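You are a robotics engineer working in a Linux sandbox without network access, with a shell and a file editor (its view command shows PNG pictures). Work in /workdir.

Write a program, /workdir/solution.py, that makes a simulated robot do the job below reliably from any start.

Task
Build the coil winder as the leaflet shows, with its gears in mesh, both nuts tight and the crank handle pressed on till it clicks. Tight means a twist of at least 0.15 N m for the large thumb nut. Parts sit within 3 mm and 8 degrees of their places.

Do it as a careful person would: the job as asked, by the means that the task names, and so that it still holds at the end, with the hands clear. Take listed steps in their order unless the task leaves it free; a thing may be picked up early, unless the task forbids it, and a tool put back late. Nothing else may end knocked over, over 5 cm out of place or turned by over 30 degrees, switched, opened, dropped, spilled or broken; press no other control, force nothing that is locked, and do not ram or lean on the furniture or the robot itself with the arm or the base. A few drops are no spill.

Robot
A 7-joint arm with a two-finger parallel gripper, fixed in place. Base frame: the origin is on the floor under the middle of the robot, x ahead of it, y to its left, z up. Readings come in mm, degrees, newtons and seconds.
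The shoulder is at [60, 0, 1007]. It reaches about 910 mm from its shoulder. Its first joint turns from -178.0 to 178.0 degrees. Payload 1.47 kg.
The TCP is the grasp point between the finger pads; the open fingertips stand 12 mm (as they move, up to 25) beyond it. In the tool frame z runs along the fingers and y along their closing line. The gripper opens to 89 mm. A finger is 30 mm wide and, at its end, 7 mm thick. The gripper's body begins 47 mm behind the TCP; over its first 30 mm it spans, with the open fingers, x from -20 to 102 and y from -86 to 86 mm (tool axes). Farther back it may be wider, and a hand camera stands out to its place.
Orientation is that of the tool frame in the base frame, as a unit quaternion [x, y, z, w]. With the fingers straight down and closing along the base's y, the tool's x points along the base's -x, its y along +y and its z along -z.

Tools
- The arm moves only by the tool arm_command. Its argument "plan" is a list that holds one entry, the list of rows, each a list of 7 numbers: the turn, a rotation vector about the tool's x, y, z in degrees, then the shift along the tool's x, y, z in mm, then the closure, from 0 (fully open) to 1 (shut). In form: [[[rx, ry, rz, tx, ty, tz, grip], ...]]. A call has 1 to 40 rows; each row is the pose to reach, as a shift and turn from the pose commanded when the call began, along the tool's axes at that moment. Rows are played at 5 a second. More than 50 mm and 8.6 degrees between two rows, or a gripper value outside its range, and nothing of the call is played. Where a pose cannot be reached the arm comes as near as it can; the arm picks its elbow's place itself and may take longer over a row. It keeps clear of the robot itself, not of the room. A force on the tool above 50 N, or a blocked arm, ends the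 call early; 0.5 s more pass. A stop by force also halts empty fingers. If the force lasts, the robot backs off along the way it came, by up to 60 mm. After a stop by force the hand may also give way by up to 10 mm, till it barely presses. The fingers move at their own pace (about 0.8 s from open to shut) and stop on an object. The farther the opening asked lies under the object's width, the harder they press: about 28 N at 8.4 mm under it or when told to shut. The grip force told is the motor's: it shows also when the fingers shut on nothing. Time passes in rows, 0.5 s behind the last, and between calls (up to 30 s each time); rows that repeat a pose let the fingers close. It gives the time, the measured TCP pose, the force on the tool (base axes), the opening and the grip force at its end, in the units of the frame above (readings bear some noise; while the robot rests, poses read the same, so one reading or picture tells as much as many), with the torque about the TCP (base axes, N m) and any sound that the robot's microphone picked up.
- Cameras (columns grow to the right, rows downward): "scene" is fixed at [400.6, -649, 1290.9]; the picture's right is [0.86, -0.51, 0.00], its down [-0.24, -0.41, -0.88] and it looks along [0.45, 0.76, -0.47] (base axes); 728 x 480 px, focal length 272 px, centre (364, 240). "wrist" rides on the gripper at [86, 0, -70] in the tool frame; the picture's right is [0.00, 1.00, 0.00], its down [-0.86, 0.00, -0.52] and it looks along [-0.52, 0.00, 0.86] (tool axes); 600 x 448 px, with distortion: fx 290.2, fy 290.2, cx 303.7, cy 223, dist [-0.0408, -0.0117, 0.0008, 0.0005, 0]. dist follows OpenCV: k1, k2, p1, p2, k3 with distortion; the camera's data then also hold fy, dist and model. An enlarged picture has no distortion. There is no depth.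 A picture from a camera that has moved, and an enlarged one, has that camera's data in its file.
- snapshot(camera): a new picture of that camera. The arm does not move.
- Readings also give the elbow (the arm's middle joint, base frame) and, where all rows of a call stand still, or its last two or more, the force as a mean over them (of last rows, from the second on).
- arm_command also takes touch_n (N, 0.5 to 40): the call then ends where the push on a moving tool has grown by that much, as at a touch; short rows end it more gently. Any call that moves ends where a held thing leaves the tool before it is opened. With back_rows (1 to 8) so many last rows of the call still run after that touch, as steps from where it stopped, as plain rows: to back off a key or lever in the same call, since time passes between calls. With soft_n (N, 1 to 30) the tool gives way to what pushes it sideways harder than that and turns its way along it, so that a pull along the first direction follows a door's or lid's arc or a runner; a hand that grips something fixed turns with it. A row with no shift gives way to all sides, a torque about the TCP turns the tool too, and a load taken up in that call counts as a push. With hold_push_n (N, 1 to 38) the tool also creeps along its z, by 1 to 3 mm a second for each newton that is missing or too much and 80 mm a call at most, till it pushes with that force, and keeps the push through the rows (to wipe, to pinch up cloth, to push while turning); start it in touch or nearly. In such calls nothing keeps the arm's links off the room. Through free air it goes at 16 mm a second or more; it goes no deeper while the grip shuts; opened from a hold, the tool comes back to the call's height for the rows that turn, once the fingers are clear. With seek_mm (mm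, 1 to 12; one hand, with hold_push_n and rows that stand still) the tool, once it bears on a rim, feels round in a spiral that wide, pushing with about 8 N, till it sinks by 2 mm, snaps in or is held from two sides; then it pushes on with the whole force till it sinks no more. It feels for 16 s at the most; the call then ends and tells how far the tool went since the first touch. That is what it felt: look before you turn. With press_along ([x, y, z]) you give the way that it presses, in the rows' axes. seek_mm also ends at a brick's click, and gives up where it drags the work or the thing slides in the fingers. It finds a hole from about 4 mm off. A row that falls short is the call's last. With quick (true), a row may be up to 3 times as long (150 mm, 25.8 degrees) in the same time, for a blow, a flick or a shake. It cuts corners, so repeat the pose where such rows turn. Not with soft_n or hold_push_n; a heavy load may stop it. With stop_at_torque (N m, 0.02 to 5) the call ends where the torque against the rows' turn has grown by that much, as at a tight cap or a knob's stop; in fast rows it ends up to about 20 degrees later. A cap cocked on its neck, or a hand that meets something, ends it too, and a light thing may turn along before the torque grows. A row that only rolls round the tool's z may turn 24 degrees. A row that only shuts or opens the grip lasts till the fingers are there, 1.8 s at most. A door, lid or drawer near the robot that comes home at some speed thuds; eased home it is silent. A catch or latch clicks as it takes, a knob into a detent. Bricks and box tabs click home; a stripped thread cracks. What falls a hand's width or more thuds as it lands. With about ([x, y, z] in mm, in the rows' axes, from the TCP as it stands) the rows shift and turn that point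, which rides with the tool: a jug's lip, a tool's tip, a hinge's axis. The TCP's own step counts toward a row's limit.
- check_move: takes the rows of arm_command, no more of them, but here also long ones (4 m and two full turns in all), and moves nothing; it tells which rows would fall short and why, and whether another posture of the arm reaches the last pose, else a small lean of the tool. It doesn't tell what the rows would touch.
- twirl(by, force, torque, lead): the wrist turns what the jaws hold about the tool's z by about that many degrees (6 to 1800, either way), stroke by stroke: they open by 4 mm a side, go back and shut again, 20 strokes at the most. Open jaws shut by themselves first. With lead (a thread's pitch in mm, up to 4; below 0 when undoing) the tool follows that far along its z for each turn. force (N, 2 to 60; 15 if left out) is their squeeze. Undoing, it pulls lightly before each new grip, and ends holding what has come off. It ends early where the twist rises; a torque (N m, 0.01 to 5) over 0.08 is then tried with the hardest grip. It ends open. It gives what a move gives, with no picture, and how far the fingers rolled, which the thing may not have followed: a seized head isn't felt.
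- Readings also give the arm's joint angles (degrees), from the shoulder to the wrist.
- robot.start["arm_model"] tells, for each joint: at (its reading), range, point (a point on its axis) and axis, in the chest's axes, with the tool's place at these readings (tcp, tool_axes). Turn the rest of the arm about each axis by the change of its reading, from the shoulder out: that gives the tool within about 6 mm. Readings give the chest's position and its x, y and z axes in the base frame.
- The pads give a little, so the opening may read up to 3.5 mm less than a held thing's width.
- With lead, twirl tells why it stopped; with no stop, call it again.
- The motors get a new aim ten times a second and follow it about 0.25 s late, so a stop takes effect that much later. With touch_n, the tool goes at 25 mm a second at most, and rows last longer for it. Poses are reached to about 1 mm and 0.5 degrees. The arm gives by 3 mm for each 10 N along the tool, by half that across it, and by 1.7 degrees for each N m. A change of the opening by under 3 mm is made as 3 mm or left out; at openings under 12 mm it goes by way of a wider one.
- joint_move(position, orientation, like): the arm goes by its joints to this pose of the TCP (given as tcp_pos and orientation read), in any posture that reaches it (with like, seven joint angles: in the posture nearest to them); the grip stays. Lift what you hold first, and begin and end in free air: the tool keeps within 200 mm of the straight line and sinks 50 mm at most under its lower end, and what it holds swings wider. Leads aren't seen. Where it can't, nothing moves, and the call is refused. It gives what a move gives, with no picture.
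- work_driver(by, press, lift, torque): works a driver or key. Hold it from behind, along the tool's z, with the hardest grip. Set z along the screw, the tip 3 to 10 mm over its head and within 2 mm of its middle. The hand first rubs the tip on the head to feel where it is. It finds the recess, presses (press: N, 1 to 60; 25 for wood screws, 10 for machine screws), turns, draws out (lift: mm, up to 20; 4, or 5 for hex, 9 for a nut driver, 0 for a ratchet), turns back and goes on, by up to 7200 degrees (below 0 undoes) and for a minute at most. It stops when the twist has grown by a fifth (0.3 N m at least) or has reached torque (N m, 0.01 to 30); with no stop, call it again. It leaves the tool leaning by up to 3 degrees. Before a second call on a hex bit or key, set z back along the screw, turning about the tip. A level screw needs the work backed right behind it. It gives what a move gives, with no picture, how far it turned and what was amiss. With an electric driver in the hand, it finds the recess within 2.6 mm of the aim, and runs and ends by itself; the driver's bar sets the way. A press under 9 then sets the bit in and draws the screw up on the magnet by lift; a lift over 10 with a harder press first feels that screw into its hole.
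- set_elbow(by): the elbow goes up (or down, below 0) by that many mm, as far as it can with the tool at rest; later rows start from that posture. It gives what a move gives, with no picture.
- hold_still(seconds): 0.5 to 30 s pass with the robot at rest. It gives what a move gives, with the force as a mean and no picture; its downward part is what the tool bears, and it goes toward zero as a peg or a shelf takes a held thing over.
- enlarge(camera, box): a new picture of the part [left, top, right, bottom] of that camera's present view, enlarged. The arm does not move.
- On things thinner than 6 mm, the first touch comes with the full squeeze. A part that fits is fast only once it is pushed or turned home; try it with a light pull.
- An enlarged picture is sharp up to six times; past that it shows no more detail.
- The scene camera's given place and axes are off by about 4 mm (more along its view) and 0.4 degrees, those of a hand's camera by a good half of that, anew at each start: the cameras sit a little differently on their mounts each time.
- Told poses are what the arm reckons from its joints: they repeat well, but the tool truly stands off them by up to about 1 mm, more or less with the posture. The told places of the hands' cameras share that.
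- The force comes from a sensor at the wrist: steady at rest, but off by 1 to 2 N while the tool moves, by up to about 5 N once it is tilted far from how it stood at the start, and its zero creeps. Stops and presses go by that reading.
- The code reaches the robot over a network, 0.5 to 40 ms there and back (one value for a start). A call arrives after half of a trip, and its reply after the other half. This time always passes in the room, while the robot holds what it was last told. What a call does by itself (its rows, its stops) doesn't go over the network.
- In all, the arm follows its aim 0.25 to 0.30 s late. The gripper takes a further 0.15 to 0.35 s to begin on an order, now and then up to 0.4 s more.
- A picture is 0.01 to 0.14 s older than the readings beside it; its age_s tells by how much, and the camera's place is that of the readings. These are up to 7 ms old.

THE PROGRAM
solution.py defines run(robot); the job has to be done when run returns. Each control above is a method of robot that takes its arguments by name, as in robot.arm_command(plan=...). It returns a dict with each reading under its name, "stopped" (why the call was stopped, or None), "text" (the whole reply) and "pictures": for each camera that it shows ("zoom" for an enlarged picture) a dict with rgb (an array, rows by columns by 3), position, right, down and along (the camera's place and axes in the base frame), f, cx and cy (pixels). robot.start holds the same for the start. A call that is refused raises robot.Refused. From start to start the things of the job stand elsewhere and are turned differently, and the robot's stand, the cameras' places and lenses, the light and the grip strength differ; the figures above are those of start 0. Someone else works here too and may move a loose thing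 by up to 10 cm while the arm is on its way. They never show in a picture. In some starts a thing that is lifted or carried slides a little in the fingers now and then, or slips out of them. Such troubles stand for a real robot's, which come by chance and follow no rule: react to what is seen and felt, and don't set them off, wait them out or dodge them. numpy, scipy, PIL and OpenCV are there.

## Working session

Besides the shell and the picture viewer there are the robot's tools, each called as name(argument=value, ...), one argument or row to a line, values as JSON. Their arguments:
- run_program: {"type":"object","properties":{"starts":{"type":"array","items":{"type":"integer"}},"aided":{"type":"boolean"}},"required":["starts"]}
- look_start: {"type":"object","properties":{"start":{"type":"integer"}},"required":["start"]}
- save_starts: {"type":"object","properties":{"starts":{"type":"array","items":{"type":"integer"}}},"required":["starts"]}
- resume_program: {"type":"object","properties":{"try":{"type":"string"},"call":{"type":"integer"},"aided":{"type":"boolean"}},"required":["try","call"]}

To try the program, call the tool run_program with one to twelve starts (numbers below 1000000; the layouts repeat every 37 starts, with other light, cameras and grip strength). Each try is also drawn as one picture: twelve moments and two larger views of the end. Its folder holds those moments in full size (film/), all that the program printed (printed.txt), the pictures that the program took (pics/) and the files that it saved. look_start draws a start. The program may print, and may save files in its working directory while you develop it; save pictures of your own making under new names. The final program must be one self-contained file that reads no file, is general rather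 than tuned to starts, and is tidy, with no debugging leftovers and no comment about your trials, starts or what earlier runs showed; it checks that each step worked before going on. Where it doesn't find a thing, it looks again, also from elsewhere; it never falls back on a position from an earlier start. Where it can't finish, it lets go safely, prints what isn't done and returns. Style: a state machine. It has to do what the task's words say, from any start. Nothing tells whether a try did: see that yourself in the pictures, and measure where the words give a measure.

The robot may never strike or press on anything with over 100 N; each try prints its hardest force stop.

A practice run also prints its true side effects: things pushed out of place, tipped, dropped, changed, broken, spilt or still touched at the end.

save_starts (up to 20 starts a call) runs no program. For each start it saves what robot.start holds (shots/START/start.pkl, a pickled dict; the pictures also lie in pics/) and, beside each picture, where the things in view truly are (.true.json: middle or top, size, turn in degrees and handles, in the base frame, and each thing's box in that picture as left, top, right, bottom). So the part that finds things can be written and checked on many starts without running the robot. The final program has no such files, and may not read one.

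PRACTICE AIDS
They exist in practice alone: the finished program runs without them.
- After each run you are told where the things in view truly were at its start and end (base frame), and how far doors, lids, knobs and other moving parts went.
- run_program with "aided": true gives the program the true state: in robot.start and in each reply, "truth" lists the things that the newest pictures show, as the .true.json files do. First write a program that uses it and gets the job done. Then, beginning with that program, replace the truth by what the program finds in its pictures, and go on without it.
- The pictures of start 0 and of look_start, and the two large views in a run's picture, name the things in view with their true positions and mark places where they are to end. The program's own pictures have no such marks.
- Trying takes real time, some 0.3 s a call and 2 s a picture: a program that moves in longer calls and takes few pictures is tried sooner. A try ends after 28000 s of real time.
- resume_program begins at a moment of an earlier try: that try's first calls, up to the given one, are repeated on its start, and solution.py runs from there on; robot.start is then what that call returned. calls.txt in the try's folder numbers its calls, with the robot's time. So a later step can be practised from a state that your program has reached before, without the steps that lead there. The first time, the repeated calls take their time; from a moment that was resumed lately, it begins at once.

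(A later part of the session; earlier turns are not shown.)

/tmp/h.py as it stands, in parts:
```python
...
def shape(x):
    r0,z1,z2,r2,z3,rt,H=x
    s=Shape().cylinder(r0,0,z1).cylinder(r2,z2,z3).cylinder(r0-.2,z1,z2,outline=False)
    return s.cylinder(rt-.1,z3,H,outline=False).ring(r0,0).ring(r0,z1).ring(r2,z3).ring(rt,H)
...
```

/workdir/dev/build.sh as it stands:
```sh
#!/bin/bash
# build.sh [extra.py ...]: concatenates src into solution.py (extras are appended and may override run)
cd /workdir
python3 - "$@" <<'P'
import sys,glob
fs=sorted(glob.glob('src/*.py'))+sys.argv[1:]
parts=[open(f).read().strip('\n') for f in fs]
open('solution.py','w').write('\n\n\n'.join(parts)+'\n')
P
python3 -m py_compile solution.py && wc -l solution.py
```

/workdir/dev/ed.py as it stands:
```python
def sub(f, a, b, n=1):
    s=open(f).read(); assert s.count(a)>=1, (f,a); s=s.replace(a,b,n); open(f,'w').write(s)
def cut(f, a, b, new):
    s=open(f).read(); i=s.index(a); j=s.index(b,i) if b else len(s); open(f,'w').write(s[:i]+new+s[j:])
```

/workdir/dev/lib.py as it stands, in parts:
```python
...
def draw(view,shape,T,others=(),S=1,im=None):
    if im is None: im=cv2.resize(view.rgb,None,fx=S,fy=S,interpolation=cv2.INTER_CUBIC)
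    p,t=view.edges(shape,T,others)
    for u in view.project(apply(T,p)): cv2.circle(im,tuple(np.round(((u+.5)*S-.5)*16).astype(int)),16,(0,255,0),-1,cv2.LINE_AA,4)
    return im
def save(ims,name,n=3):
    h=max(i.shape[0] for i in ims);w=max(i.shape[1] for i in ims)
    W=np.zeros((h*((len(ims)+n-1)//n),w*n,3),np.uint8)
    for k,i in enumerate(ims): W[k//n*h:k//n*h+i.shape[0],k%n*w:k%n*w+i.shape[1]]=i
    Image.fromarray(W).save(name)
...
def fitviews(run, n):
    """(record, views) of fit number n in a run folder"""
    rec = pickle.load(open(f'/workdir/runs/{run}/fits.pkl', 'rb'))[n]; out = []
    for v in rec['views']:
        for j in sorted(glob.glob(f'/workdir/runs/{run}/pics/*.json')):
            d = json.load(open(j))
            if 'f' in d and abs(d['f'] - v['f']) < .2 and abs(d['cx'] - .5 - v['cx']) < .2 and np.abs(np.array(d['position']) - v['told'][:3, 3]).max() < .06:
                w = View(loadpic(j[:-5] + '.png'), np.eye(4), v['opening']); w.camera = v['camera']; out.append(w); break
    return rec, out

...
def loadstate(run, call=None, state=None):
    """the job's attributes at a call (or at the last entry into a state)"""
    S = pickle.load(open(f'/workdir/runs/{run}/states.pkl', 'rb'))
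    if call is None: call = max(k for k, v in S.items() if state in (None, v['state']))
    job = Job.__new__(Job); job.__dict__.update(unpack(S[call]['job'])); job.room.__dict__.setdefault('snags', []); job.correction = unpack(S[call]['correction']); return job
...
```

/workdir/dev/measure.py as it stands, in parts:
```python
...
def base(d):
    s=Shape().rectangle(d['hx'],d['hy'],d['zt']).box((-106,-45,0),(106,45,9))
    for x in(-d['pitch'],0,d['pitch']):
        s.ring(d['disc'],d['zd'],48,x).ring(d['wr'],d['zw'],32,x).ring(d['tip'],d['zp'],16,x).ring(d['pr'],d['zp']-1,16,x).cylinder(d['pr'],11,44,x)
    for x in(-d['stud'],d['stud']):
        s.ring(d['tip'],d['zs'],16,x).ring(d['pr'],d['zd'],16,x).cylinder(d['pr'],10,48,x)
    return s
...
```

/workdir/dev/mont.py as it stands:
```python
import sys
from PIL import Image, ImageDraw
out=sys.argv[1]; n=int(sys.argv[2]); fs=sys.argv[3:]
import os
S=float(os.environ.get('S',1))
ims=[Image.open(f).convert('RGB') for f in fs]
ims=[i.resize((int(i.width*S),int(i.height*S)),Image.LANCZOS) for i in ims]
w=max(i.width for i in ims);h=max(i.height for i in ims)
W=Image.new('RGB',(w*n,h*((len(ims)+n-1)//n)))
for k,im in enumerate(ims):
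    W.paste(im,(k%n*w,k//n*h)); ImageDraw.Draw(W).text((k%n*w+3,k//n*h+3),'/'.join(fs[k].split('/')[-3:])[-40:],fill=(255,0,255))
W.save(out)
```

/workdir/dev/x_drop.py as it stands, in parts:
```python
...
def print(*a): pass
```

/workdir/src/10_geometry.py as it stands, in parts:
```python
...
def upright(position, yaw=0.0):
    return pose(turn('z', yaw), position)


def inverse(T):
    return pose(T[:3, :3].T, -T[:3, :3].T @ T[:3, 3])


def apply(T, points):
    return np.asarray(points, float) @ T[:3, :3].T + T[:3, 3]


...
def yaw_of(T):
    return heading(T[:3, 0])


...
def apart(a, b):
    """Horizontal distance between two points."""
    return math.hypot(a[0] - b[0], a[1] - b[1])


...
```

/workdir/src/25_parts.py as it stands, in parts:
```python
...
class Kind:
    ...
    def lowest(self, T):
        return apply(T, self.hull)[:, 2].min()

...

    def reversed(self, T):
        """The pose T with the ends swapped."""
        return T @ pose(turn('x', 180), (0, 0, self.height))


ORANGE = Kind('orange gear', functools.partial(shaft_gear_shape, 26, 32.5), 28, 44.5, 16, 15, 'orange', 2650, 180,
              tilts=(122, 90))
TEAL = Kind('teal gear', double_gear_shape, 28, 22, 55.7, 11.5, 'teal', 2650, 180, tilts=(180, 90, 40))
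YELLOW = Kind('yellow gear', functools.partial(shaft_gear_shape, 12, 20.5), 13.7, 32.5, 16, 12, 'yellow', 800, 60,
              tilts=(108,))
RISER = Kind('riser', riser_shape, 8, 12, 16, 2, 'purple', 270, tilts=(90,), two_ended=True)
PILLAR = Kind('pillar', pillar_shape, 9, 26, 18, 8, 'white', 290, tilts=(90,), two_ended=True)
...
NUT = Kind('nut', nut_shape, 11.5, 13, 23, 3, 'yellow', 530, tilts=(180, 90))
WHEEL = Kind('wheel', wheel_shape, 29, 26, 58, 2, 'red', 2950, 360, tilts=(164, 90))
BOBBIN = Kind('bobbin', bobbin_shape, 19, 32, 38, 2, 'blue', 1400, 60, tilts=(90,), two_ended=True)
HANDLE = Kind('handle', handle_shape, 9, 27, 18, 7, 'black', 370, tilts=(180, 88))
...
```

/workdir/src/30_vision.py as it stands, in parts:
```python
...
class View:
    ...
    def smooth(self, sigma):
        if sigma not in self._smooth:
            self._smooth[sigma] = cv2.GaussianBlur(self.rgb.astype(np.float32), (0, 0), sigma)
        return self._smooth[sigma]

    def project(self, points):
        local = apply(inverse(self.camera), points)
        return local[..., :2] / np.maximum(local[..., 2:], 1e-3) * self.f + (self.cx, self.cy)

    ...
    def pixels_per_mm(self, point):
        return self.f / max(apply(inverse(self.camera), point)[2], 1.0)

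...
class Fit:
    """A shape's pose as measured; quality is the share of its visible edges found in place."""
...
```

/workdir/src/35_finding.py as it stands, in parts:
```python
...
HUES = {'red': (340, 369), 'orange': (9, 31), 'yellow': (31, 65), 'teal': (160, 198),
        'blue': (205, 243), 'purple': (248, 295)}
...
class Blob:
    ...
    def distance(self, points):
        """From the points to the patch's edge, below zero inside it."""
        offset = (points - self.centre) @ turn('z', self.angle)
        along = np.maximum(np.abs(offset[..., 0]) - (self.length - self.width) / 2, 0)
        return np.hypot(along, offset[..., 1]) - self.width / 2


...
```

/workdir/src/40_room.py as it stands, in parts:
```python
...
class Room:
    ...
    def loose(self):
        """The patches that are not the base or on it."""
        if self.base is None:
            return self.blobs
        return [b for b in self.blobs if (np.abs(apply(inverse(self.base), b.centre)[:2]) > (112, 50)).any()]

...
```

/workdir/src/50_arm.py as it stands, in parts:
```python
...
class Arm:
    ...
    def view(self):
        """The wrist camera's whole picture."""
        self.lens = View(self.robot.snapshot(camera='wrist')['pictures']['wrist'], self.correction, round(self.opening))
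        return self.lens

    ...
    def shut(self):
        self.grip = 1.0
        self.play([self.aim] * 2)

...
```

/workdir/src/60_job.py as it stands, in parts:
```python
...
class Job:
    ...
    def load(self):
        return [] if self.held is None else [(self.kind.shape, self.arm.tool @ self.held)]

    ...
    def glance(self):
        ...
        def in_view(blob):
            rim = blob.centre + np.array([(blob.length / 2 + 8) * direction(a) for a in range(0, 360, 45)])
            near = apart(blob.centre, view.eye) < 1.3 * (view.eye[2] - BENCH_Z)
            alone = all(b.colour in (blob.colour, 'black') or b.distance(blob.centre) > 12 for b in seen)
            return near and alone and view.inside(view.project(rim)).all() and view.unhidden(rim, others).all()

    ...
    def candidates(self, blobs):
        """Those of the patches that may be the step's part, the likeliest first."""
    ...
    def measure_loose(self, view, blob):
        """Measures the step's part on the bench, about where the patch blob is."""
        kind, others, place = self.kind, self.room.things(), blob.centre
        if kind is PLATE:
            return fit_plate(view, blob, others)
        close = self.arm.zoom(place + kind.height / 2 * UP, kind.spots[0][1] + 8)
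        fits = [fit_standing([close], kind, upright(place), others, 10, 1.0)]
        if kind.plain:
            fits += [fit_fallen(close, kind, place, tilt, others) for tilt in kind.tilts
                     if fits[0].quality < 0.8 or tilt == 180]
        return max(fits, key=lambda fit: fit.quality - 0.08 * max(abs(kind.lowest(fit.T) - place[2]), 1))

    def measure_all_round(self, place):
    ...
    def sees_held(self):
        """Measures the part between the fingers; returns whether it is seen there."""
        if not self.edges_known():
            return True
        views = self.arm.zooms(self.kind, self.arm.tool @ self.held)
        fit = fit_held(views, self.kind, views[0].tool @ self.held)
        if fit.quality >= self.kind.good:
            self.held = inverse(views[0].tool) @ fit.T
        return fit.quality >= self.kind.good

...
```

```bash
cd /workdir; grep -n -B8 'no way to put down' runs/031_start85/log.txt | cut -c1-190; grep -n -B8 'did not close' runs/031_start93/log.txt | cut -c1-190; grep -n -A22 'did not close' runs/031_start93/log.txt | grep -v fit_fallen | cut -c1-150
```

```text
706-  #496  {} rows=7 t=799.5 p=[447.6, 230.7, 822.8] F=[-0.2, 0.0, 0.3] M=[-0.02, -0.05, 0.02] w=18.0 q=[28, 9, 3, 132, 0, 39, -12] 
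707- fit185 fit_held q=0.49 n=155 d=[ 0.08  0.03  0.88 -0.5   0.57 -0.  ] at=[457.53 239.78 803.77] yaw=171.8 tilt=86.8
708- fit186 fit_held q=0.63 n=155 d=[3.06 3.2  4.59 3.74 4.65 0.  ] at=[457.4  240.13 803.97] yaw=151.3 tilt=86.7
709- fit187 fit_held q=0.67 n=154 d=[ 3.03  3.2   5.31  8.77 -0.4   0.01] at=[457.25 240.01 803.76] yaw=150.4 tilt=86.9
710- fit188 fit_held q=0.49 n=151 d=[-1.76 -1.62 -2.93 -3.98  4.97 -0.01] at=[457.74 239.99 804.4 ] yaw=155.0 tilt=88.2
711- fit189 fit_held q=0.34 n=166 d=[-1.18 -1.51 -1.11  0.06 -2.87 -0.  ] at=[456.38 238.36 799.23] yaw=-145.7 tilt=75.8
712- fit190 fit_held q=0.37 n=152 d=[-0.35 -0.26 -0.35 -0.09 -1.02 -0.  ] at=[461.05 243.07 812.82] yaw=56.6 tilt=102.3
713-== call 497 t=799.5 set_down the handle on the wheel
714:SETBACK there is no way to put down the handle as it is held
226-== call 148 t=223.6 pick the pillar at the yellow end
227-grasp 20.8 (np.float64(26.959912807086937), np.float64(14.999999999999998)) True 86.5664937746279
228-  #149  {} rows=21 t=232.4 p=[650.7, -285.2, 824.4] F=[-0.2, -0.4, -0.2] M=[0.08, -0.04, 0.02] w=31.6 q=[-25, 37, -3, 94, 15, 38, -39] 
229-  #150  {'touch_n': 6} rows=13 t=235.5 p=[651.2, -285.4, 762.4] F=[-1.6, 0.3, 4.2] M=[0.13, 0.02, 0.01] w=32.0 q=[-26, 43, -2, 94, 16, 30, -41] 
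230-  #151  {} rows=2 t=236.5 p=[651.3, -285.4, 762.3] F=[-1.7, 0.5, 4.4] M=[0.13, 0.03, 0.0] w=32.0 q=[-26, 43, -2, 94, 16, 30, -41] 
231-  #152  {} rows=2 t=237.4 p=[651.4, -285.5, 762.3] F=[-2.3, 0.1, 5.7] M=[0.15, 0.05, 0.02] w=32.0 q=[-26, 43, -2, 94, 16, 30, -41] 
232- fit085 pick q=0.40 n=127 d=[-0.25 -0.51 -0.24 -0.08  0.68 -1.02] at=[ 655.73 -285.5   738.83] yaw=-178.5 tilt=85.9
233-  #154  {} rows=2 t=239.2 p=[651.9, -285.5, 763.1] F=[-0.7, -0.5, 5.7] M=[0.07, -0.07, -0.12] w=21.2 q=[-25, 43, -2, 94, 16, 30, -41] 
234:SETBACK the fingers did not close on the pillar
234:SETBACK the fingers did not close on the pillar
235-== call 154 t=239.2 recover the pillar at the yellow end
236-  #155  {} rows=2 t=241.0 p=[651.9, -285.4, 763.0] F=[-0.4, -0.6, -0.3] M=[0.12, -0.07, 0.03] w=24.8 q=[-25, 43, -2, 94, 16, 30, -41] 
237-  #156  {} rows=7 t=242.9 p=[650.3, -285.1, 826.1] F=[-0.4, -0.4, -0.3] M=[0.08, -0.07, 0.01] w=24.8 q=[-25, 36, -3, 94, 15, 37, -39] 
238-  #157 hold_still {'seconds': 2} rows= t=245.4 p=[650.1, -285.0, 825.8] F=[-0.4, -0.4, -0.3] M=[0.08, -0.07, 0.01] w=24.8 q=[-25, 36, -3, 94, 15, 
239-    TEXT [None] mean force: [-0.36, -0.38, -0.36] | gripper_force: 0.0
240-== call 158 t=245.4 locate the pillar at the yellow end
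241-  #159  {} rows=14 t=249.0 p=[533.5, -85.3, 827.6] F=[-0.1, 0.0, 0.1] M=[0.0, -0.01, 0.01] w=32.0 q=[-4, 14, -6, 125, 2, 42, -11] 
242- fit086 fit_turned q=0.03 n=169 d=[-0.09  0.24 -0.01  0.   -0.    0.  ] at=[532.69 -94.75 729.99] yaw=0.0 tilt=0.0
246-== call 161 t=249.0 locate the pillar at the yellow end
247-  #162  {} rows=40 t=258.2 p=[652.4, -277.7, 827.8] F=[-0.1, 0.0, -0.2] M=[0.0, 0.0, 0.01] w=32.0 q=[-4, 50, -33, 74, 27, 64, 131] 
248- fit090 fit_turned q=0.29 n=168 d=[ 0.4   0.39 -0.57  0.   -0.   -0.  ] at=[ 643.01 -285.41  729.43] yaw=-0.0 tilt=0.0
252-== call 164 t=258.2 locate the pillar at the yellow end
253-  #165  {} rows=40 t=267.6 p=[644.5, -79.8, 827.4] F=[-0.1, 0.0, 0.1] M=[0.01, -0.01, 0.01] w=32.0 q=[-7, 32, -1, 97, 0, 51, -8] 
254- fit094 fit_turned q=0.16 n=168 d=[ 0.05  0.04  0.03  0.    0.   -0.  ] at=[682.79 -83.75 730.03] yaw=-0.0 tilt=0.0
```

```bash
cd /workdir; sed -n '195,227p' runs/031_start93/log.txt | cut -c1-150; echo ...; sed -n '256,300p' runs/031_start93/log.txt | grep -v 'fit_fallen' | cut -c1-150 | head -30; S=0.6 python3 dev/mont.py /tmp/m.png 3 $(ls runs/031_start93/fit08[2-5]*.jpg | tail -3)
```

```text
  #134  {} rows=2 t=198.2 p=[615.1, 346.0, 814.7] F=[-0.1, -0.2, -0.2] M=[0.05, 0.0, 0.01] w=17.7 q=[21, 45, 15, 78, -11, 57, -50] 
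  #135  {} rows=2 t=199.1 p=[615.2, 346.0, 814.7] F=[-0.2, -0.2, 0.1] M=[0.05, -0.01, 0.01] w=17.7 q=[21, 45, 15, 78, -11, 57, -50] 
== call 135 t=199.1 insert the pillar at the orange end
  #136  {'touch_n': 4.5} rows=29 t=205.1 p=[615.4, 346.9, 777.3] F=[1.0, 1.2, -0.3] M=[-0.01, -0.04, -0.01] w=17.7 q=[21, 49, 14, 79, -11, 53, -50] st
    TEXT [None] gripper_force: 28.0
left 3.2193763711758265
 fit072 fit_held q=0.72 n=118 d=[-0.02  0.03  0.03  0.06  0.11 -0.  ] at=[615.07 347.83 745.45] yaw=37.7 tilt=0.1
  #138  {'touch_n': 11} rows=8 t=207.2 p=[615.6, 346.9, 775.3] F=[-1.9, 0.5, 7.7] M=[-0.06, 0.06, -0.01] w=17.7 q=[21, 49, 14, 79, -12, 52, -50] 
left 1.2505334131043355
== call 138 t=207.2 release the pillar at the orange end
  #139  {} rows=2 t=209.0 p=[615.6, 347.0, 775.3] F=[-0.3, 0.0, 0.5] M=[0.01, -0.03, 0.0] w=26.9 q=[21, 49, 14, 79, -12, 53, -50] 
  #140  {} rows=5 t=210.6 p=[615.5, 345.4, 815.5] F=[0.1, -0.3, 0.0] M=[0.05, 0.03, 0.01] w=26.9 q=[21, 45, 15, 78, -11, 57, -50] 
== call 140 t=210.6 check the pillar at the orange end
 fit073 refined q=0.82 n=566 d=[ 0.01 -0.2   0.    0.    0.   -0.12] at=[626.69 259.3  729.89] yaw=-82.6 tilt=0.0
 fit074 refined q=0.81 n=566 d=[ 0.01 -0.21  0.    0.    0.   -0.14] at=[626.68 259.29 729.89] yaw=-82.7 tilt=0.0
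 fit075 fit_turned q=0.77 n=110 d=[-0.3   0.29  0.17 -0.    0.    0.  ] at=[615.1  346.96 742.05] yaw=37.4 tilt=0.0
 fit076 fit_turned q=0.78 n=110 d=[-0.3  -0.44  0.04 -0.    0.    0.  ] at=[615.1  346.98 742.08] yaw=37.4 tilt=0.0
over 0.1920429069242573
== call 142 t=210.6 next_step the pillar at the orange end
== call 142 t=210.6 locate the pillar at the yellow end
  #143  {} rows=27 t=217.0 p=[542.0, 288.3, 828.7] F=[0.1, 0.2, -0.1] M=[-0.02, 0.03, 0.01] w=31.6 q=[35, 27, -4, 105, 3, 48, 49] 
 fit077 fit_turned q=0.20 n=169 d=[-0.29  0.13  0.07 -0.    0.   -0.  ] at=[537.18 292.69 730.07] yaw=-0.0 tilt=0.0
 fit078 fit_fallen q=0.14 n=151 d=[-1.76  0.48  0.04 -0.45  0.3  -4.17] at=[524.   279.98 739.04] yaw=-125.9 tilt=90.5
 fit079 fit_fallen q=0.10 n=151 d=[ 0.26  0.03 -0.    1.3  -0.31  5.23] at=[536.54 310.15 739.  ] yaw=79.1 tilt=91.3
 fit080 fit_fallen q=0.13 n=129 d=[ 0.17 -1.11 -0.08  0.09 -0.57 -2.95] at=[548.16 299.35 738.92] yaw=7.8 tilt=90.6
== call 145 t=217.0 locate the pillar at the yellow end
  #146  {} rows=27 t=223.6 p=[649.9, -251.8, 826.3] F=[-0.2, 0.1, -0.1] M=[-0.02, -0.02, 0.0] w=31.6 q=[-7, 44, -22, 80, 18, 60, 47] 
 fit081 fit_turned q=0.29 n=168 d=[-0.09 -0.18 -0.19  0.   -0.    0.  ] at=[ 641.71 -287.57  729.81] yaw=0.0 tilt=0.0
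 fit082 fit_fallen q=0.54 n=149 d=[ 0.52  0.64 -0.08 -0.    0.6   0.29] at=[ 636.92 -282.16  738.92] yaw=-179.6 tilt=90.6
 fit083 fit_fallen q=0.60 n=123 d=[-0.43  0.8   0.07 -0.06  3.43  1.2 ] at=[ 655.98 -285.    739.07] yaw=-178.3 tilt=86.6
 fit084 fit_fallen q=0.59 n=149 d=[ 0.54  0.73  0.03 -0.    0.57  0.32] at=[ 636.94 -285.06  739.03] yaw=-179.6 tilt=90.6
== call 148 t=223.6 pick the pillar at the yellow end
grasp 20.8 (np.float64(26.959912807086937), np.float64(14.999999999999998)) True 86.5664937746279
...
== call 167 t=267.6 locate the pillar at the yellow end
  #168  {} rows=23 t=273.5 p=[471.1, -104.4, 827.6] F=[0.1, 0.1, 0.3] M=[-0.01, 0.01, 0.01] w=32.0 q=[2, 5, -17, 137, 2, 38, 74] 
 fit098 fit_turned q=0.01 n=169 d=[ 0.26  0.14  0.01  0.   -0.   -0.  ] at=[ 468.96 -106.32  730.01] yaw=-0.0 tilt=0.0
== call 170 t=273.5 locate the pillar at the yellow end
  #171  {} rows=14 t=277.6 p=[559.0, -37.8, 828.0] F=[-0.3, -0.1, 0.0] M=[0.03, -0.04, 0.0] w=32.0 q=[3, 17, -7, 120, 3, 43, 33] 
 fit102 fit_turned q=0.05 n=168 d=[ 0.32 -0.2  -0.03 -0.    0.   -0.  ] at=[568.76 -47.8  729.97] yaw=-0.0 tilt=0.0
== call 173 t=277.6 locate the pillar at the yellow end
  #174  {} rows=16 t=282.1 p=[575.7, -315.5, 828.3] F=[-0.2, -0.2, 0.2] M=[0.04, -0.02, 0.02] w=32.0 q=[-15, 36, -20, 92, 14, 54, 50] 
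 fit106 fit_turned q=0.18 n=169 d=[-0.01 -0.1   0.27 -0.    0.    0.  ] at=[ 578.3  -316.09  730.27] yaw=0.0 tilt=0.0
== call 176 t=282.1 locate the pillar at the yellow end
  #177  {} rows=40 t=291.4 p=[439.1, 576.1, 827.4] F=[0.1, 0.3, 0.3] M=[-0.04, 0.02, 0.01] w=32.0 q=[52, 54, 9, 59, -8, 68, 81] 
  #178  {} rows=3 t=292.6 p=[436.1, 587.5, 827.5] F=[0.0, 0.0, 0.2] M=[0.0, 0.02, 0.0] w=32.0 q=[53, 57, 9, 54, -8, 69, 81] 
 fit110 fit_turned q=0.71 n=169 d=[-0.36  0.33 -0.03 -0.    0.   -0.  ] at=[429.32 592.22 729.97] yaw=-0.0 tilt=0.0
== call 180 t=292.6 pick the pillar at the yellow end
grasp 0.4 (np.float64(-78.05142891455198), np.float64(1.059337511532038e-30)) False 0.0002142784762051217
  #181  {} rows=4 t=294.7 p=[429.1, 592.1, 827.8] F=[-0.1, -0.1, -0.1] M=[0.01, -0.01, 0.0] w=32.0 q=[53, 57, 9, 54, -8, 69, 81] 
  #182  {'touch_n': 6} rows=13 t=297.8 p=[428.9, 592.2, 762.8] F=[-0.2, 0.1, -0.1] M=[0.0, -0.01, 0.0] w=32.0 q=[54, 62, 9, 56, -9, 62, 82] 
 fit114 pick q=0.84 n=169 d=[ 0.01  0.11 -0.05 -0.   -0.    0.  ] at=[429.33 592.33 729.92] yaw=-0.0 tilt=0.0
  #184  {} rows=2 t=299.4 p=[428.9, 592.2, 762.8] F=[-0.2, 0.2, -0.1] M=[-0.02, -0.02, 0.01] w=18.0 q=[54, 62, 9, 56, -9, 62, 82] 
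  #185  {} rows=7 t=301.3 p=[429.2, 592.0, 827.4] F=[0.1, -0.3, 0.2] M=[0.05, 0.02, 0.01] w=18.0 q=[54, 57, 9, 54, -8, 70, 81] 
 fit115 fit_held q=0.80 n=120 d=[ 0.05  0.14  0.01 -0.01 -0.07 -0.  ] at=[429.53 592.22 794.55] yaw=-0.0 tilt=0.1
== call 186 t=301.3 aim the pillar at the yellow end
  #187  {} rows=26 t=307.2 p=[638.6, 116.3, 835.4] F=[-0.3, -0.2, 0.1] M=[0.03, -0.03, 0.0] w=18.0 q=[-5, 33, 20, 96, -14, 53, -58] 
 fit116 fit_held q=0.73 n=119 d=[ 0.01  0.03  0.06 -0.04 -0.04 -0.  ] at=[638.39 116.7  802.7 ] yaw=97.4 tilt=0.2
 fit117 refined q=0.63 n=284 d=[-0.03 -0.12 -0.    0.    0.    0.06] at=[626.66 259.17 729.89] yaw=-82.6 tilt=0.0
 fit118 refined q=0.89 n=284 d=[ 0.39 -0.85  0.   -0.   -0.    0.22] at=[625.08 259.44 729.89] yaw=-82.4 tilt=0.0
 fit119 measure_pins q=0.47 n=61 d=[-0.08 -0.42  0.01 -0.    0.   -0.  ] at=[625.   259.53 729.89] yaw=-82.4 tilt=0.0
  #191  {} rows=5 t=309.1 p=[636.4, 171.3, 820.8] F=[-0.2, 0.0, 0.0] M=[0.01, -0.02, 0.01] w=18.0 q=[0, 36, 20, 94, -15, 53, -52] 
 fit120 fit_held q=0.77 n=120 d=[ 0.01 -0.    0.   -0.01  0.    0.  ] at=[636.2  171.76 788.23] yaw=97.4 tilt=0.2
  #193  {} rows=2 t=310.1 p=[636.7, 171.7, 815.4] F=[-0.5, 0.0, 0.1] M=[0.0, -0.05, 0.0] w=18.0 q=[0, 37, 20, 94, -15, 52, -52] 
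```

```bash
cd /workdir; cat src/35_finding.py
```

```text
# ---------------------------------------------------------------- finding things

HUES = {'red': (340, 369), 'orange': (9, 31), 'yellow': (31, 65), 'teal': (160, 198),
        'blue': (205, 243), 'purple': (248, 295)}


class Wall:
    """The line along the feet of the leaflets, which stand behind the work."""

    def __init__(self, angle, distance):
        self.normal, self.distance = direction(angle), distance

    def gap(self, points):
        """How far the points are in front of the line."""
        return self.distance - np.asarray(points)[..., :2] @ self.normal[:2]


def find_wall(views):
    """The longest straight step from the grey bench up to white card."""
    def best_line(angles, distances, half):
        scores = np.zeros((len(angles), len(distances)))
        for row, angle in enumerate(angles):
            along = np.arange(-600, 900, 12.0)[None, :, None] * direction(angle + 90)
            line = distances[:, None, None] * direction(angle) + along + BENCH_Z * UP
            for view in views:
                front, back = (view.project(line + s * half * direction(angle)) for s in (-1, 1))
                seen = view.inside(front) & view.inside(back)
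                front, back = (view.sample(p, 0.7).min(-1) + 5 for p in (front, back))
                scores[row] += (np.clip(back / front - 1.1, -0.1, 0.25) * seen * (front > 60)).sum(1)
        row, column = np.unravel_index(scores.argmax(), scores.shape)
        return angles[row], distances[column]

    angle, distance = best_line(np.arange(-60, 91, 1.5), np.arange(500, 1000, 5.0), 7.0)
    return Wall(*best_line(angle + np.arange(-2, 2.1, 0.25), distance + np.arange(-20, 21.0), 3.0))


class Blob:
    """A patch that stands out from the bench; doubt grows with a slanted or cut-off view of it."""

    def __init__(self, colour, outline, area, doubt):
        self.colour, self.outline, self.area, self.doubt = colour, outline, area, doubt
        centre, size, angle = cv2.minAreaRect(outline[:, :2].astype(np.float32))
        self.centre = np.array([*centre, BENCH_Z])
        self.length, self.width = max(size), min(size)
        self.angle = angle if size[0] > size[1] else angle + 90

    def distance(self, points):
        """From the points to the patch's edge, below zero inside it."""
        offset = (points - self.centre) @ turn('z', self.angle)
        along = np.maximum(np.abs(offset[..., 0]) - (self.length - self.width) / 2, 0)
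        return np.hypot(along, offset[..., 1]) - self.width / 2


def colour_masks(view, bench):
    """Masks by colour name, with the bench taken as neutral grey."""
    image = view.smooth(0.7)
    image = image / np.median(image[bench], axis=0)
    hue, saturation, value = cv2.split(cv2.cvtColor(image.astype(np.float32), cv2.COLOR_RGB2HSV))
    masks = {}
    for name, (low, high) in HUES.items():
        least = 0.36 if name == 'blue' else 0.22
        masks[name] = ((hue - low) % 360 < high - low) & (saturation > least) & (saturation * value > 0.13)
    grey = image.mean(-1)
    small = cv2.resize(np.where(bench & (saturation < 0.2), grey, 1.0), None, fx=0.25, fy=0.25,
                       interpolation=cv2.INTER_AREA)
    window = int(np.clip(9 * view.f / (view.eye[2] - BENCH_Z), 6, 25)) * 2 + 1
    around = cv2.medianBlur(np.clip(small * 120, 0, 255).astype(np.uint8), window)
    around = cv2.resize(around, (view.width, view.height)).astype(np.float32) / 120
    masks['white'] = (grey > 1.16 * around) & (saturation < 0.16) & bench
    masks['black'] = (value < 0.58 * around) & (saturation * value < 0.16) & bench
    return masks


def find_blobs(view, wall, others=()):
    """The patches on the bench in this view, leaving out what others, a list of (shape, pose), hide."""
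    grid = np.stack(np.meshgrid(np.arange(2, view.width + 2, 4), np.arange(2, view.height + 2, 4)), -1)
    ground = view.on_level(grid, BENCH_Z)
    free = view.unhidden(ground.reshape(-1, 3), others).reshape(grid.shape[:2])
    free = cv2.erode(free.astype(np.uint8), np.ones((3, 3))) > 0
    free &= np.linalg.norm(ground - view.eye, axis=-1) < 2.2 * (view.eye[2] - BENCH_Z)

    def full(mask):
        return np.repeat(np.repeat(mask, 4, 0), 4, 1)[:view.height, :view.width]

    gap = wall.gap(ground)
    bench = full(free & (gap > 7) & (gap < BENCH_DEPTH - 4))
    near = full(free & (gap > 3) & (gap < BENCH_DEPTH + 30))
    if bench.sum() < 2000:
        return []
    border = cv2.erode(near.astype(np.uint8), np.ones((5, 5)), borderValue=0) == 0
    blobs = []
    for colour, mask in colour_masks(view, bench).items():
        mask = cv2.morphologyEx((mask & near).astype(np.uint8), cv2.MORPH_CLOSE, np.ones((3, 3)))
        for contour in cv2.findContours(mask, cv2.RETR_EXTERNAL, cv2.CHAIN_APPROX_NONE)[0]:
            pixels = contour[:, 0]
            if len(pixels) < 12:
                continue
            outline = view.on_level(pixels, BENCH_Z + (26 if colour == 'white' else 13))
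            area = cv2.contourArea(outline[:, :2].astype(np.float32))
            if area > 90:
                slant = apart(outline.mean(0), view.eye) / (view.eye[2] - BENCH_Z)
                blobs.append(Blob(colour, outline, area, slant + 2.0 * border[pixels[:, 1], pixels[:, 0]].any()))
    coloured = [b for b in blobs if b.colour in HUES]
    return coloured + [b for b in blobs if b.colour not in HUES and b.length < 60 and b.width > 9
                       and all(c.distance(b.centre) > (0 if b.colour == 'white' else 7) for c in coloured)]


def merge_blobs(blobs):
    """Keeps the best sighting of each patch."""
    kept = []
    for blob in sorted(blobs, key=lambda b: b.doubt):
        if all(k.colour != blob.colour or k.distance(blob.centre) > 6 for k in kept):
            kept.append(blob)
    return kept


def base_guesses(blobs):
    """Poses at which an orange, a teal and a yellow spot lie in a row as on the base."""
    spots = [[b for b in blobs if b.colour == colour and b.length < 45] for colour in ('orange', 'teal', 'yellow')]
    guesses = []
    for first, middle, last in itertools.product(*spots):
        error = abs(apart(first.centre, last.centre) - 2 * AXLE) + apart((first.centre + last.centre) / 2, middle.centre)
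        if error < 14:
            guesses.append((error, upright(middle.centre, heading(last.centre - first.centre))))
    return [T for _, T in sorted(guesses, key=lambda g: g[0])]
```

View /tmp/m.png

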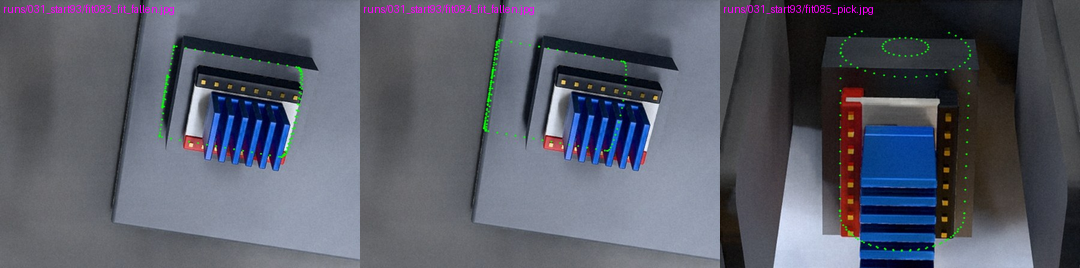

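```bash
cd /workdir; cat > /tmp/a.py <<'E'
exec(open('/workdir/dev/lib.py').read())
job=loadstate('031_start93',call=142); room=job.room
for b in room.loose():
    if b.colour=='white': print(b.centre[:2].round(),round(b.area),round(b.length),round(b.width),round(b.doubt,2), round(apart(b.centre,room.base[:3,3])))
print(job.rejected)
print([b.centre[:2].round() for b in job.candidates(room.loose())])
job=loadstate('031_start93',call=16); room=job.room
print('at start')
for b in room.loose():
    if b.colour=='white': print(b.centre[:2].round(),round(b.area),round(b.length),round(b.width),round(b.doubt,2))
E
python3 /tmp/a.py; python3 - <<'E'
import json,glob,numpy as np
# how far the kit's parts and the foreign things lie from the base, along the wall
D=[];F=[]
for s in range(20):
    t={}
    for c in('scene','wrist'):
        for th in json.load(open(f'/workdir/shots/{s}/pics/000_{c}.true.json'))['things']: t[(th['name'],tuple(th['centre']))]=th
    T=list(t.values()); b=[x for x in T if 'winder base' in x['name']][0]['centre']
    kit=('crank gear','double gear','spindle gear','purple riser','walnut','white pillar','red hand','blue bobbin','large thumb','crank handle')
    for x in T:
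        d=np.hypot(x['centre'][0]-b[0],x['centre'][1]-b[1])
        if any(k in x['name'] for k in kit): D.append((round(d),x['name'],s,x['centre'][1]))
        elif 'leaflet' not in x['name'] and 'rest' not in x['name'] and 'winder base' not in x['name']: F.append((round(d),x['name'],s,x['centre'][1]))
print(sorted(D)[-8:]); print(sorted(F)[:12]); print(sorted(set(f[1] for f in F))); print(min(d[3] for d in D), max(f[3] for f in F))
print([d for d in sorted(D) if 'pillar' in d[1]][-4:])
E
```

```text
[ 650. -252.] 211 34 13 0.41 511
[ 475. -297.] 126 13 12 0.57 576
[ 475. -340.] 126 14 12 0.67 618
[ 475. -383.] 145 14 14 0.76 660
[ 476. -426.] 136 14 13 0.86 702
[704. 643.] 190 32 15 2.84 391
[437. 588.] 534 38 19 3.23 379
[542. 288.] 168 33 15 3.28 89
[]
[array([542., 288.]), array([ 650., -252.]), array([437., 588.]), array([ 475., -297.])]
at start
[429. 593.] 251 18 17 0.04
[410. 661.] 115 16 12 0.15
[584. 282.] 188 26 9 0.22
[528. 201.] 243 18 18 0.27
[589. 243.] 349 46 9 0.27
[ 650. -252.] 211 34 13 0.41
[ 475. -297.] 126 13 12 0.57
[ 475. -340.] 126 14 12 0.67
[ 475. -383.] 145 14 14 0.76
[ 476. -426.] 136 14 13 0.86
[704. 643.] 190 32 15 2.84
[569. 320.] 415 58 13 3.19
[(422, 'black crank handle', 16, -126.0), (429, 'large thumb nut', 13, -154.0), (434, 'blue bobbin', 2, -179.0), (442, 'red hand wheel', 6, 38.0), (446, 'black crank handle', 13, -132.0), (454, 'red hand wheel', 15, -57.0), (483, 'large thumb nut', 11, 84.0), (490, 'blue bobbin', 11, 27.0)]
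[(511, 'red fuse', 10, -22.0), (531, 'red fuse', 19, -270.0), (540, 'red fuse', 15, -170.0), (562, 'nylon standoff', 10, -131.0), (586, 'nylon standoff', 19, -305.0), (589, 'nylon standoff', 15, -205.0), (630, 'nylon standoff', 19, -350.0)]
['nylon standoff', 'red fuse']
-179.0 -22.0
[(298, 'white pillar', 9, 506.0), (337, 'white pillar', 9, 368.0), (353, 'white pillar', 2, 533.0), (387, 'white pillar', 19, 593.0)]
```

```bash
cd /workdir; cat > dev/recog.py <<'E'
"""locate outcomes: best quality, kind, tilt, what followed; with colour statistics inside the fitted outline"""
exec(open('/workdir/dev/lib.py').read())
import os
rows=[]
for d in sorted(x for g in sys.argv[1:] for x in glob.glob('/workdir/runs/'+g)):
    if not os.path.exists(d+'/log.txt'): continue
    txt=open(d+'/log.txt').read(); blocks=re.split(r'(?m)^== call ',txt)[1:]
    for k,b in enumerate(blocks[:-2]):
        h=b.split('\n')[0].split()
        if h[2]!='locate': continue
        fits=[(float(m[3]),int(m[1]),m[2],float(m[4])) for m in re.finditer(r'fit(\d+) (\w+) q=([\d.]+).* tilt=([\d.]+)',b)]
        if not fits: continue
        nxt=blocks[k+1].split()[2]; nxt2=blocks[k+2].split()[2]
        q,n,who,tilt=max(fits)
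        rows.append(dict(run=os.path.basename(d),call=int(h[0]),kind=h[4],q=q,n=n,tilt=tilt,out='rejected' if nxt!='pick' else 'ok' if nxt2 in('aim','set_down') else 'failed'))
pickle.dump(rows,open('/tmp/recog.pkl','wb'))
from collections import defaultdict
G=defaultdict(list)
for r in rows: G[(r['kind'],r['tilt']>20,r['out'])].append(r)
for k in sorted(G):
    L=sorted(G[k],key=lambda r:r['q'],reverse=k[2]!='ok')
    print(k,len(L),' '.join(f"{r['q']}:{r['run'].replace('_start','/')}#{r['n']}" for r in L[:4]))
E
python3 dev/recog.py '02[5-9]_*' '03*'
```

```text
('bobbin', False, 'ok') 68 0.71:025/0#143 0.75:028/6#176 0.76:028/53#157 0.76:029/49#174
('bobbin', True, 'failed') 8 0.98:027/41#86 0.96:027/41#74 0.96:027/41#80 0.96:027/41#83
('bobbin', True, 'rejected') 2 0.08:029/38#173 0.05:031/83#175
('handle', False, 'ok') 67 0.78:029/42#227 0.8:031/86#224 0.81:029/50#218 0.83:029/51#199
('handle', False, 'rejected') 21 0.43:027/47#156 0.42:026/19#225 0.37:027/49#147 0.36:027/49#139
('handle', True, 'failed') 9 0.85:028/45#182 0.85:030/74#256 0.82:029/51#213 0.81:027/45#126
('handle', True, 'ok') 93 0.47:025/13#198 0.6:027/41#119 0.61:031/89#266 0.63:030/78#234
('handle', True, 'rejected') 81 0.54:026/17#202 0.53:027/49#185 0.51:026/4#313 0.49:027/49#132
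('nut', False, 'failed') 13 0.83:031/86#129 0.81:027/41#45 0.8:027/39#69 0.79:026/14#166
('nut', False, 'ok') 139 0.66:030/74#136 0.66:031/91#116 0.68:028/14#112 0.68:029/51#119
('nut', False, 'rejected') 2 0.27:027/45#75 0.18:027/43#53
('nut', True, 'ok') 6 0.67:031/87#180 0.67:031/87#198 0.72:027/45#64 0.79:027/45#81
('nut', True, 'rejected') 23 0.52:026/3#184 0.51:031/93#160 0.5:026/3#189 0.46:026/3#164
('orange', False, 'failed') 8 0.15:026/6#16 0.14:026/6#18 0.14:026/6#19 0.14:026/6#20
('orange', False, 'ok') 79 0.88:031/89#5 0.9:025/9#5 0.9:026/0#5 0.91:025/0#5
('orange', False, 'rejected') 2 0.15:026/6#13 0.0:031/85#5
('pillar', False, 'failed') 1 0.76:028/47#103
('pillar', False, 'ok') 134 0.68:026/13#90 0.69:025/13#56 0.69:025/13#73 0.69:027/39#123
('pillar', False, 'rejected') 1 0.2:031/93#77
('pillar', True, 'failed') 5 0.76:028/13#90 0.64:029/40#90 0.62:029/40#86 0.6:031/93#83
('pillar', True, 'ok') 4 0.73:027/39#100 0.75:027/39#109 0.84:027/43#86 0.85:031/89#89
('pillar', True, 'rejected') 33 0.48:029/39#89 0.48:029/39#95 0.47:031/93#107 0.43:031/93#91
('riser', False, 'failed') 3 0.99:029/43#18 0.96:026/2#18 0.93:028/9#18
('riser', False, 'ok') 80 0.8:030/74#20 0.84:027/41#90 0.84:031/92#18 0.86:025/0#16
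('riser', True, 'ok') 5 0.8:029/48#26 0.85:029/43#21 0.86:027/45#104 0.9:029/43#28
('teal', False, 'failed') 2 1.0:027/43#12 1.0:029/41#39
('teal', False, 'ok') 84 0.19:027/45#16 0.2:027/45#15 1.0:025/0#29 1.0:025/13#29
('teal', False, 'rejected') 1 0.0:029/46#32
('top', False, 'failed') 1 0.98:030/81#104
('top', False, 'ok') 65 0.91:029/39#113 0.93:027/39#153 0.93:030/74#121 0.94:029/50#117
('wheel', False, 'failed') 1 0.9:026/19#138
('wheel', False, 'ok') 70 0.76:030/74#178 0.77:030/78#169 0.8:030/81#206 0.81:029/51#155
('wheel', False, 'rejected') 1 0.04:031/84#175
('yellow', False, 'failed') 12 0.78:029/48#61 0.74:030/78#53 0.27:029/48#68 0.27:029/48#76
('yellow', False, 'ok') 84 0.17:027/49#44 0.21:027/39#30 0.21:027/39#32 0.23:027/39#38
('yellow', False, 'rejected') 74 0.28:027/43#26 0.21:029/41#68 0.2:029/41#96 0.2:029/50#48
```

```bash
cd /workdir; cat > /tmp/a.py <<'E'
exec(open('/workdir/dev/lib.py').read())
from multiprocessing import Pool
rows=[r for r in pickle.load(open('/tmp/recog.pkl','rb')) if r['kind'] in('pillar','handle','nut') and r['q']>0.3]
K=dict(pillar=PILLAR,handle=HANDLE,nut=NUT)
def one(r):
    rec,views=fitviews(r['run'],r['n'])
    if not views: return None
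    v=views[0]; kind=K[r['kind']]; T=rec['T']
    hull=cv2.convexHull(v.project(apply(T,kind.hull)).astype(np.float32))
    m=np.zeros(v.rgb.shape[:2],np.uint8); cv2.fillConvexPoly(m,np.round(hull).astype(np.int32),1)
    k=int(v.pixels_per_mm(T[:3,3])*1.0)*2+1
    inner=cv2.erode(m,np.ones((k,k)))>0; outer=cv2.dilate(m,np.ones((k,k)))==0
    im=v.smooth(1.3); im=im/np.median(im[outer],axis=0)
    h,s,val=cv2.split(cv2.cvtColor(im.astype(np.float32),cv2.COLOR_RGB2HSV))
    chroma=(s*val)[inner]; g=val[inner]
    r=dict(r,col=np.mean((chroma>0.16)&(s[inner]>0.22)),p10=np.percentile(g,15),p50=np.median(g),p90=np.percentile(g,85))
    x,y,w,hh=cv2.boundingRect(m); c=(x+w//2,y+hh//2); R=int(max(w,hh)*.8)
    im=draw(v,kind.rough,T); im=cv2.getRectSubPix(im,(2*R,2*R),c); r['im']=cv2.resize(im,(140,140))
    return r
with Pool(8) as p: rows=[r for r in p.map(one,rows) if r]
pickle.dump(rows,open('/tmp/recog2.pkl','wb'))
for kind in K:
  for fallen in (False,True):
    L=[r for r in rows if r['kind']==kind and (r['tilt']>20)==fallen and r['out']=='ok']
    print(kind,fallen,len(L),*[f"{k}={np.percentile([r[k] for r in L],[0,5,50,95,100])}" for k in('col','p10','p50','p90')])
bad=sorted([r for r in rows if r['out']!='ok' and r['q']>0.44 and (r['q']<0.7 or r['kind']=='pillar')],key=lambda r:(r['kind'],-r['q']))
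for r in bad: print(r['run'],r['n'],r['kind'],r['q'],round(r['tilt']),r['out'],*[f"{k}={r[k]:.2f}" for k in('col','p10','p50','p90')])
save([r['im'] for r in bad],'/tmp/m.png',8)
E
nproc; python3 /tmp/a.py
```

```text
2
pillar False 134 col=[0.   0.   0.   0.   0.04] p10=[0.74 0.79 1.02 1.27 1.41] p50=[1.05 1.19 1.43 2.11 2.25] p90=[1.57 1.72 2.03 2.39 2.49]
pillar True 4 col=[0. 0. 0. 0. 0.] p10=[1.03 1.1  1.5  1.68 1.72] p50=[1.78 1.79 1.87 2.13 2.17] p90=[1.8  1.82 1.92 2.16 2.2 ]
handle False 67 col=[0.   0.   0.   0.   0.01] p10=[0.04 0.05 0.11 0.16 0.29] p50=[0.09 0.14 0.25 0.36 0.41] p90=[0.2  0.3  0.49 0.75 1.05]
handle True 93 col=[0.   0.   0.   0.   0.06] p10=[0.05 0.07 0.15 0.2  0.24] p50=[0.13 0.18 0.29 0.35 0.42] p90=[0.22 0.35 0.53 0.69 0.88]
nut False 139 col=[0.95 0.99 1.   1.   1.  ] p10=[0.39 0.49 0.68 0.83 1.99] p50=[0.82 0.94 1.62 2.23 2.36] p90=[1.12 1.18 1.91 2.34 2.56]
nut True 6 col=[0.99 0.99 1.   1.   1.  ] p10=[0.59 0.59 0.68 0.78 0.79] p50=[1.09 1.1  1.26 1.8  1.95] p90=[1.39 1.42 1.92 2.38 2.45]
027_start47 153 handle 0.59 91 failed col=0.36 p10=0.21 p50=0.84 p90=1.99
026_start17 202 handle 0.54 89 rejected col=0.05 p10=0.10 p50=0.20 p90=0.62
027_start49 185 handle 0.53 89 rejected col=0.06 p10=0.10 p50=0.19 p90=0.67
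026_start4 313 handle 0.51 90 rejected col=0.04 p10=0.05 p50=0.12 p90=0.62
027_start49 132 handle 0.49 180 rejected col=0.46 p10=0.09 p50=0.46 p90=1.11
026_start13 222 handle 0.48 89 rejected col=0.06 p10=0.10 p50=0.17 p90=0.68
025_start19 175 handle 0.45 86 rejected col=0.34 p10=0.09 p50=0.35 p90=0.75
026_start3 178 nut 0.66 0 failed col=1.00 p10=0.59 p50=1.71 p90=2.07
026_start3 184 nut 0.52 88 rejected col=1.00 p10=0.83 p50=1.79 p90=2.12
031_start93 160 nut 0.51 91 rejected col=0.00 p10=0.41 p50=0.51 p90=0.55
026_start3 189 nut 0.5 97 rejected col=0.92 p10=0.48 p50=3.51 p90=3.82
026_start3 164 nut 0.46 88 rejected col=1.00 p10=0.95 p50=2.15 p90=2.33
028_start13 90 pillar 0.76 91 failed col=0.36 p10=0.64 p50=1.14 p90=1.61
028_start47 103 pillar 0.76 0 failed col=0.00 p10=1.24 p50=1.48 p90=2.08
029_start40 90 pillar 0.64 92 failed col=0.00 p10=0.70 p50=0.92 p90=1.06
029_start40 86 pillar 0.62 91 failed col=0.06 p10=0.36 p50=0.96 p90=1.11
031_start93 83 pillar 0.6 87 failed col=0.40 p10=0.41 p50=0.72 p90=1.49
029_start39 85 pillar 0.58 90 failed col=0.90 p10=1.07 p50=1.18 p90=1.26
029_start39 89 pillar 0.48 90 rejected col=0.00 p10=1.13 p50=1.39 p90=1.65
029_start39 95 pillar 0.48 91 rejected col=0.00 p10=0.73 p50=0.89 p90=0.99
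031_start93 107 pillar 0.47 88 rejected col=0.19 p10=0.10 p50=0.45 p90=1.25
```

View /tmp/m.png

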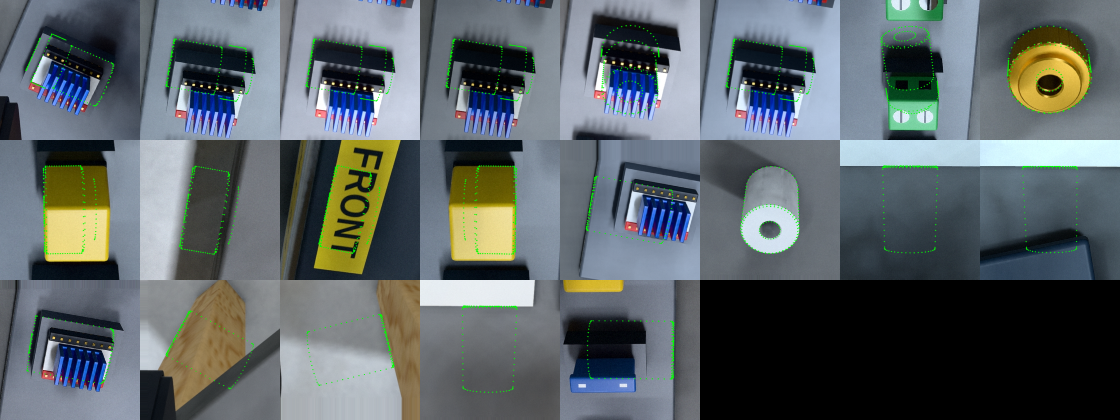

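```bash
cd /workdir; cat > /tmp/e.py <<'E'
exec(open('/workdir/dev/ed.py').read())
J='/workdir/src/60_job.py'; F='/workdir/src/35_finding.py'
sub(F,'''def merge_blobs(blobs):''','''def has_colour(view, kind, T):
    """Whether the part's outline at T is filled with the part's colour, in a view that is mostly bench."""
    outline = cv2.convexHull(view.project(apply(T, kind.hull)).astype(np.int32))
    inside = cv2.fillConvexPoly(np.zeros(view.rgb.shape[:2], np.uint8), outline, 1) > 0
    if not 0 < inside.mean() < 0.8:
        return False
    colours = view.smooth(1.3)[inside] / np.median(view.smooth(1.3)[~inside], axis=0)
    value = colours.max(1)
    coloured = np.mean(np.ptp(colours, axis=1) > np.maximum(0.16, 0.22 * value))
    if kind.colour in HUES:
        return coloured > 0.35
    return coloured < 0.17 and (np.percentile(value, 85) > 1.25 if kind.colour == 'white' else np.median(value) < 0.65)


def merge_blobs(blobs):''')
sub(J,'''        return max(fits, key=lambda fit: fit.quality - 0.08 * max(abs(kind.lowest(fit.T) - place[2]), 1))
''','''        fits = [fit for fit in fits if has_colour(close, kind, fit.T)] or [Fit(upright(place))]
        return max(fits, key=lambda fit: fit.quality - 0.08 * max(abs(kind.lowest(fit.T) - place[2]), 1))
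''')
sub(J,'''            alone = all(b.colour in (blob.colour, 'black') or b.distance(blob.centre) > 12 for b in seen)
''','''            alone = all(b.distance(blob.centre) > 12 for b in seen
                        if b.colour not in (blob.colour, 'black') or b.colour == blob.colour and b.doubt > 2)
''')
E
python3 /tmp/e.py; cat > /tmp/a.py <<'E'
exec(open('/workdir/dev/lib.py').read())
from multiprocessing import Pool
rows=[r for r in pickle.load(open('/tmp/recog.pkl','rb')) if r['q']>0.44 and r['kind']!='top']
K=dict(pillar=PILLAR,handle=HANDLE,nut=NUT,orange=ORANGE,teal=TEAL,yellow=YELLOW,riser=RISER,wheel=WHEEL,bobbin=BOBBIN)
def one(r):
    rec,views=fitviews(r['run'],r['n'])
    if not views: return None
    return dict(r,has=has_colour(views[0],K[r['kind']],rec['T']))
with Pool(2) as p: rows=[r for r in p.map(one,rows) if r]
print(len(rows))
for r in rows:
    if not r['has']: print(r)
E
time python3 /tmp/a.py
```

```text
958
{'run': '025_start19', 'call': 612, 'kind': 'handle', 'q': 0.45, 'n': 175, 'tilt': 85.9, 'out': 'rejected', 'has': np.False_}
{'run': '027_start47', 'call': 494, 'kind': 'handle', 'q': 0.59, 'n': 153, 'tilt': 90.7, 'out': 'failed', 'has': np.False_}
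{'run': '027_start49', 'call': 520, 'kind': 'handle', 'q': 0.49, 'n': 132, 'tilt': 180.0, 'out': 'rejected', 'has': np.False_}
{'run': '028_start13', 'call': 173, 'kind': 'pillar', 'q': 0.76, 'n': 90, 'tilt': 90.8, 'out': 'failed', 'has': np.False_}
{'run': '029_start39', 'call': 139, 'kind': 'pillar', 'q': 0.58, 'n': 85, 'tilt': 89.9, 'out': 'failed', 'has': np.False_}
{'run': '029_start39', 'call': 149, 'kind': 'pillar', 'q': 0.48, 'n': 95, 'tilt': 91.2, 'out': 'rejected', 'has': np.False_}
{'run': '029_start40', 'call': 153, 'kind': 'pillar', 'q': 0.62, 'n': 86, 'tilt': 91.3, 'out': 'failed', 'has': np.False_}
{'run': '029_start40', 'call': 160, 'kind': 'pillar', 'q': 0.64, 'n': 90, 'tilt': 91.5, 'out': 'failed', 'has': np.False_}
{'run': '031_start93', 'call': 145, 'kind': 'pillar', 'q': 0.6, 'n': 83, 'tilt': 86.6, 'out': 'failed', 'has': np.False_}
{'run': '031_start93', 'call': 173, 'kind': 'pillar', 'q': 0.47, 'n': 107, 'tilt': 88.3, 'out': 'rejected', 'has': np.False_}
{'run': '031_start93', 'call': 308, 'kind': 'nut', 'q': 0.51, 'n': 160, 'tilt': 91.3, 'out': 'rejected', 'has': np.False_}
real	0m16.760s
user	0m27.127s
sys	0m4.365s
```

```bash
cd /workdir; cat > /tmp/e.py <<'E'
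exec(open('/workdir/dev/ed.py').read())
J='/workdir/src/60_job.py'; P='/workdir/src/25_parts.py'
sub(P,'''    def reversed(self, T):''','''    def spun_like(self, T, like):
        """The pose T; for a round part, spun about its axis to be turned most like the pose like."""
        return T if self.period else T @ upright((0, 0, 0), yaw_of(inverse(T) @ like))

    def reversed(self, T):''')
sub(J,'''            self.held = inverse(views[0].tool) @ fit.T
        return fit.quality''','''            self.held = self.kind.spun_like(inverse(views[0].tool) @ fit.T, self.held)
        return fit.quality''')
sub(J,'''            held = inverse(views[0].tool) @ fit.T
        arm.shut()''','''            held = kind.spun_like(inverse(views[0].tool) @ fit.T, held)
        arm.shut()''')
E
python3 /tmp/e.py; grep -n -A4 'def yaw_of\|def upright' src/10_geometry.py; dev/build.sh dev/x_dev.py
```

```text
22:def upright(position, yaw=0.0):
23-    return pose(turn('z', yaw), position)
24-
25-
26-def inverse(T):
--
75:def yaw_of(T):
76-    return heading(T[:3, 0])
77-
78-
79-def tilt_of(T):
2118 solution.py
```

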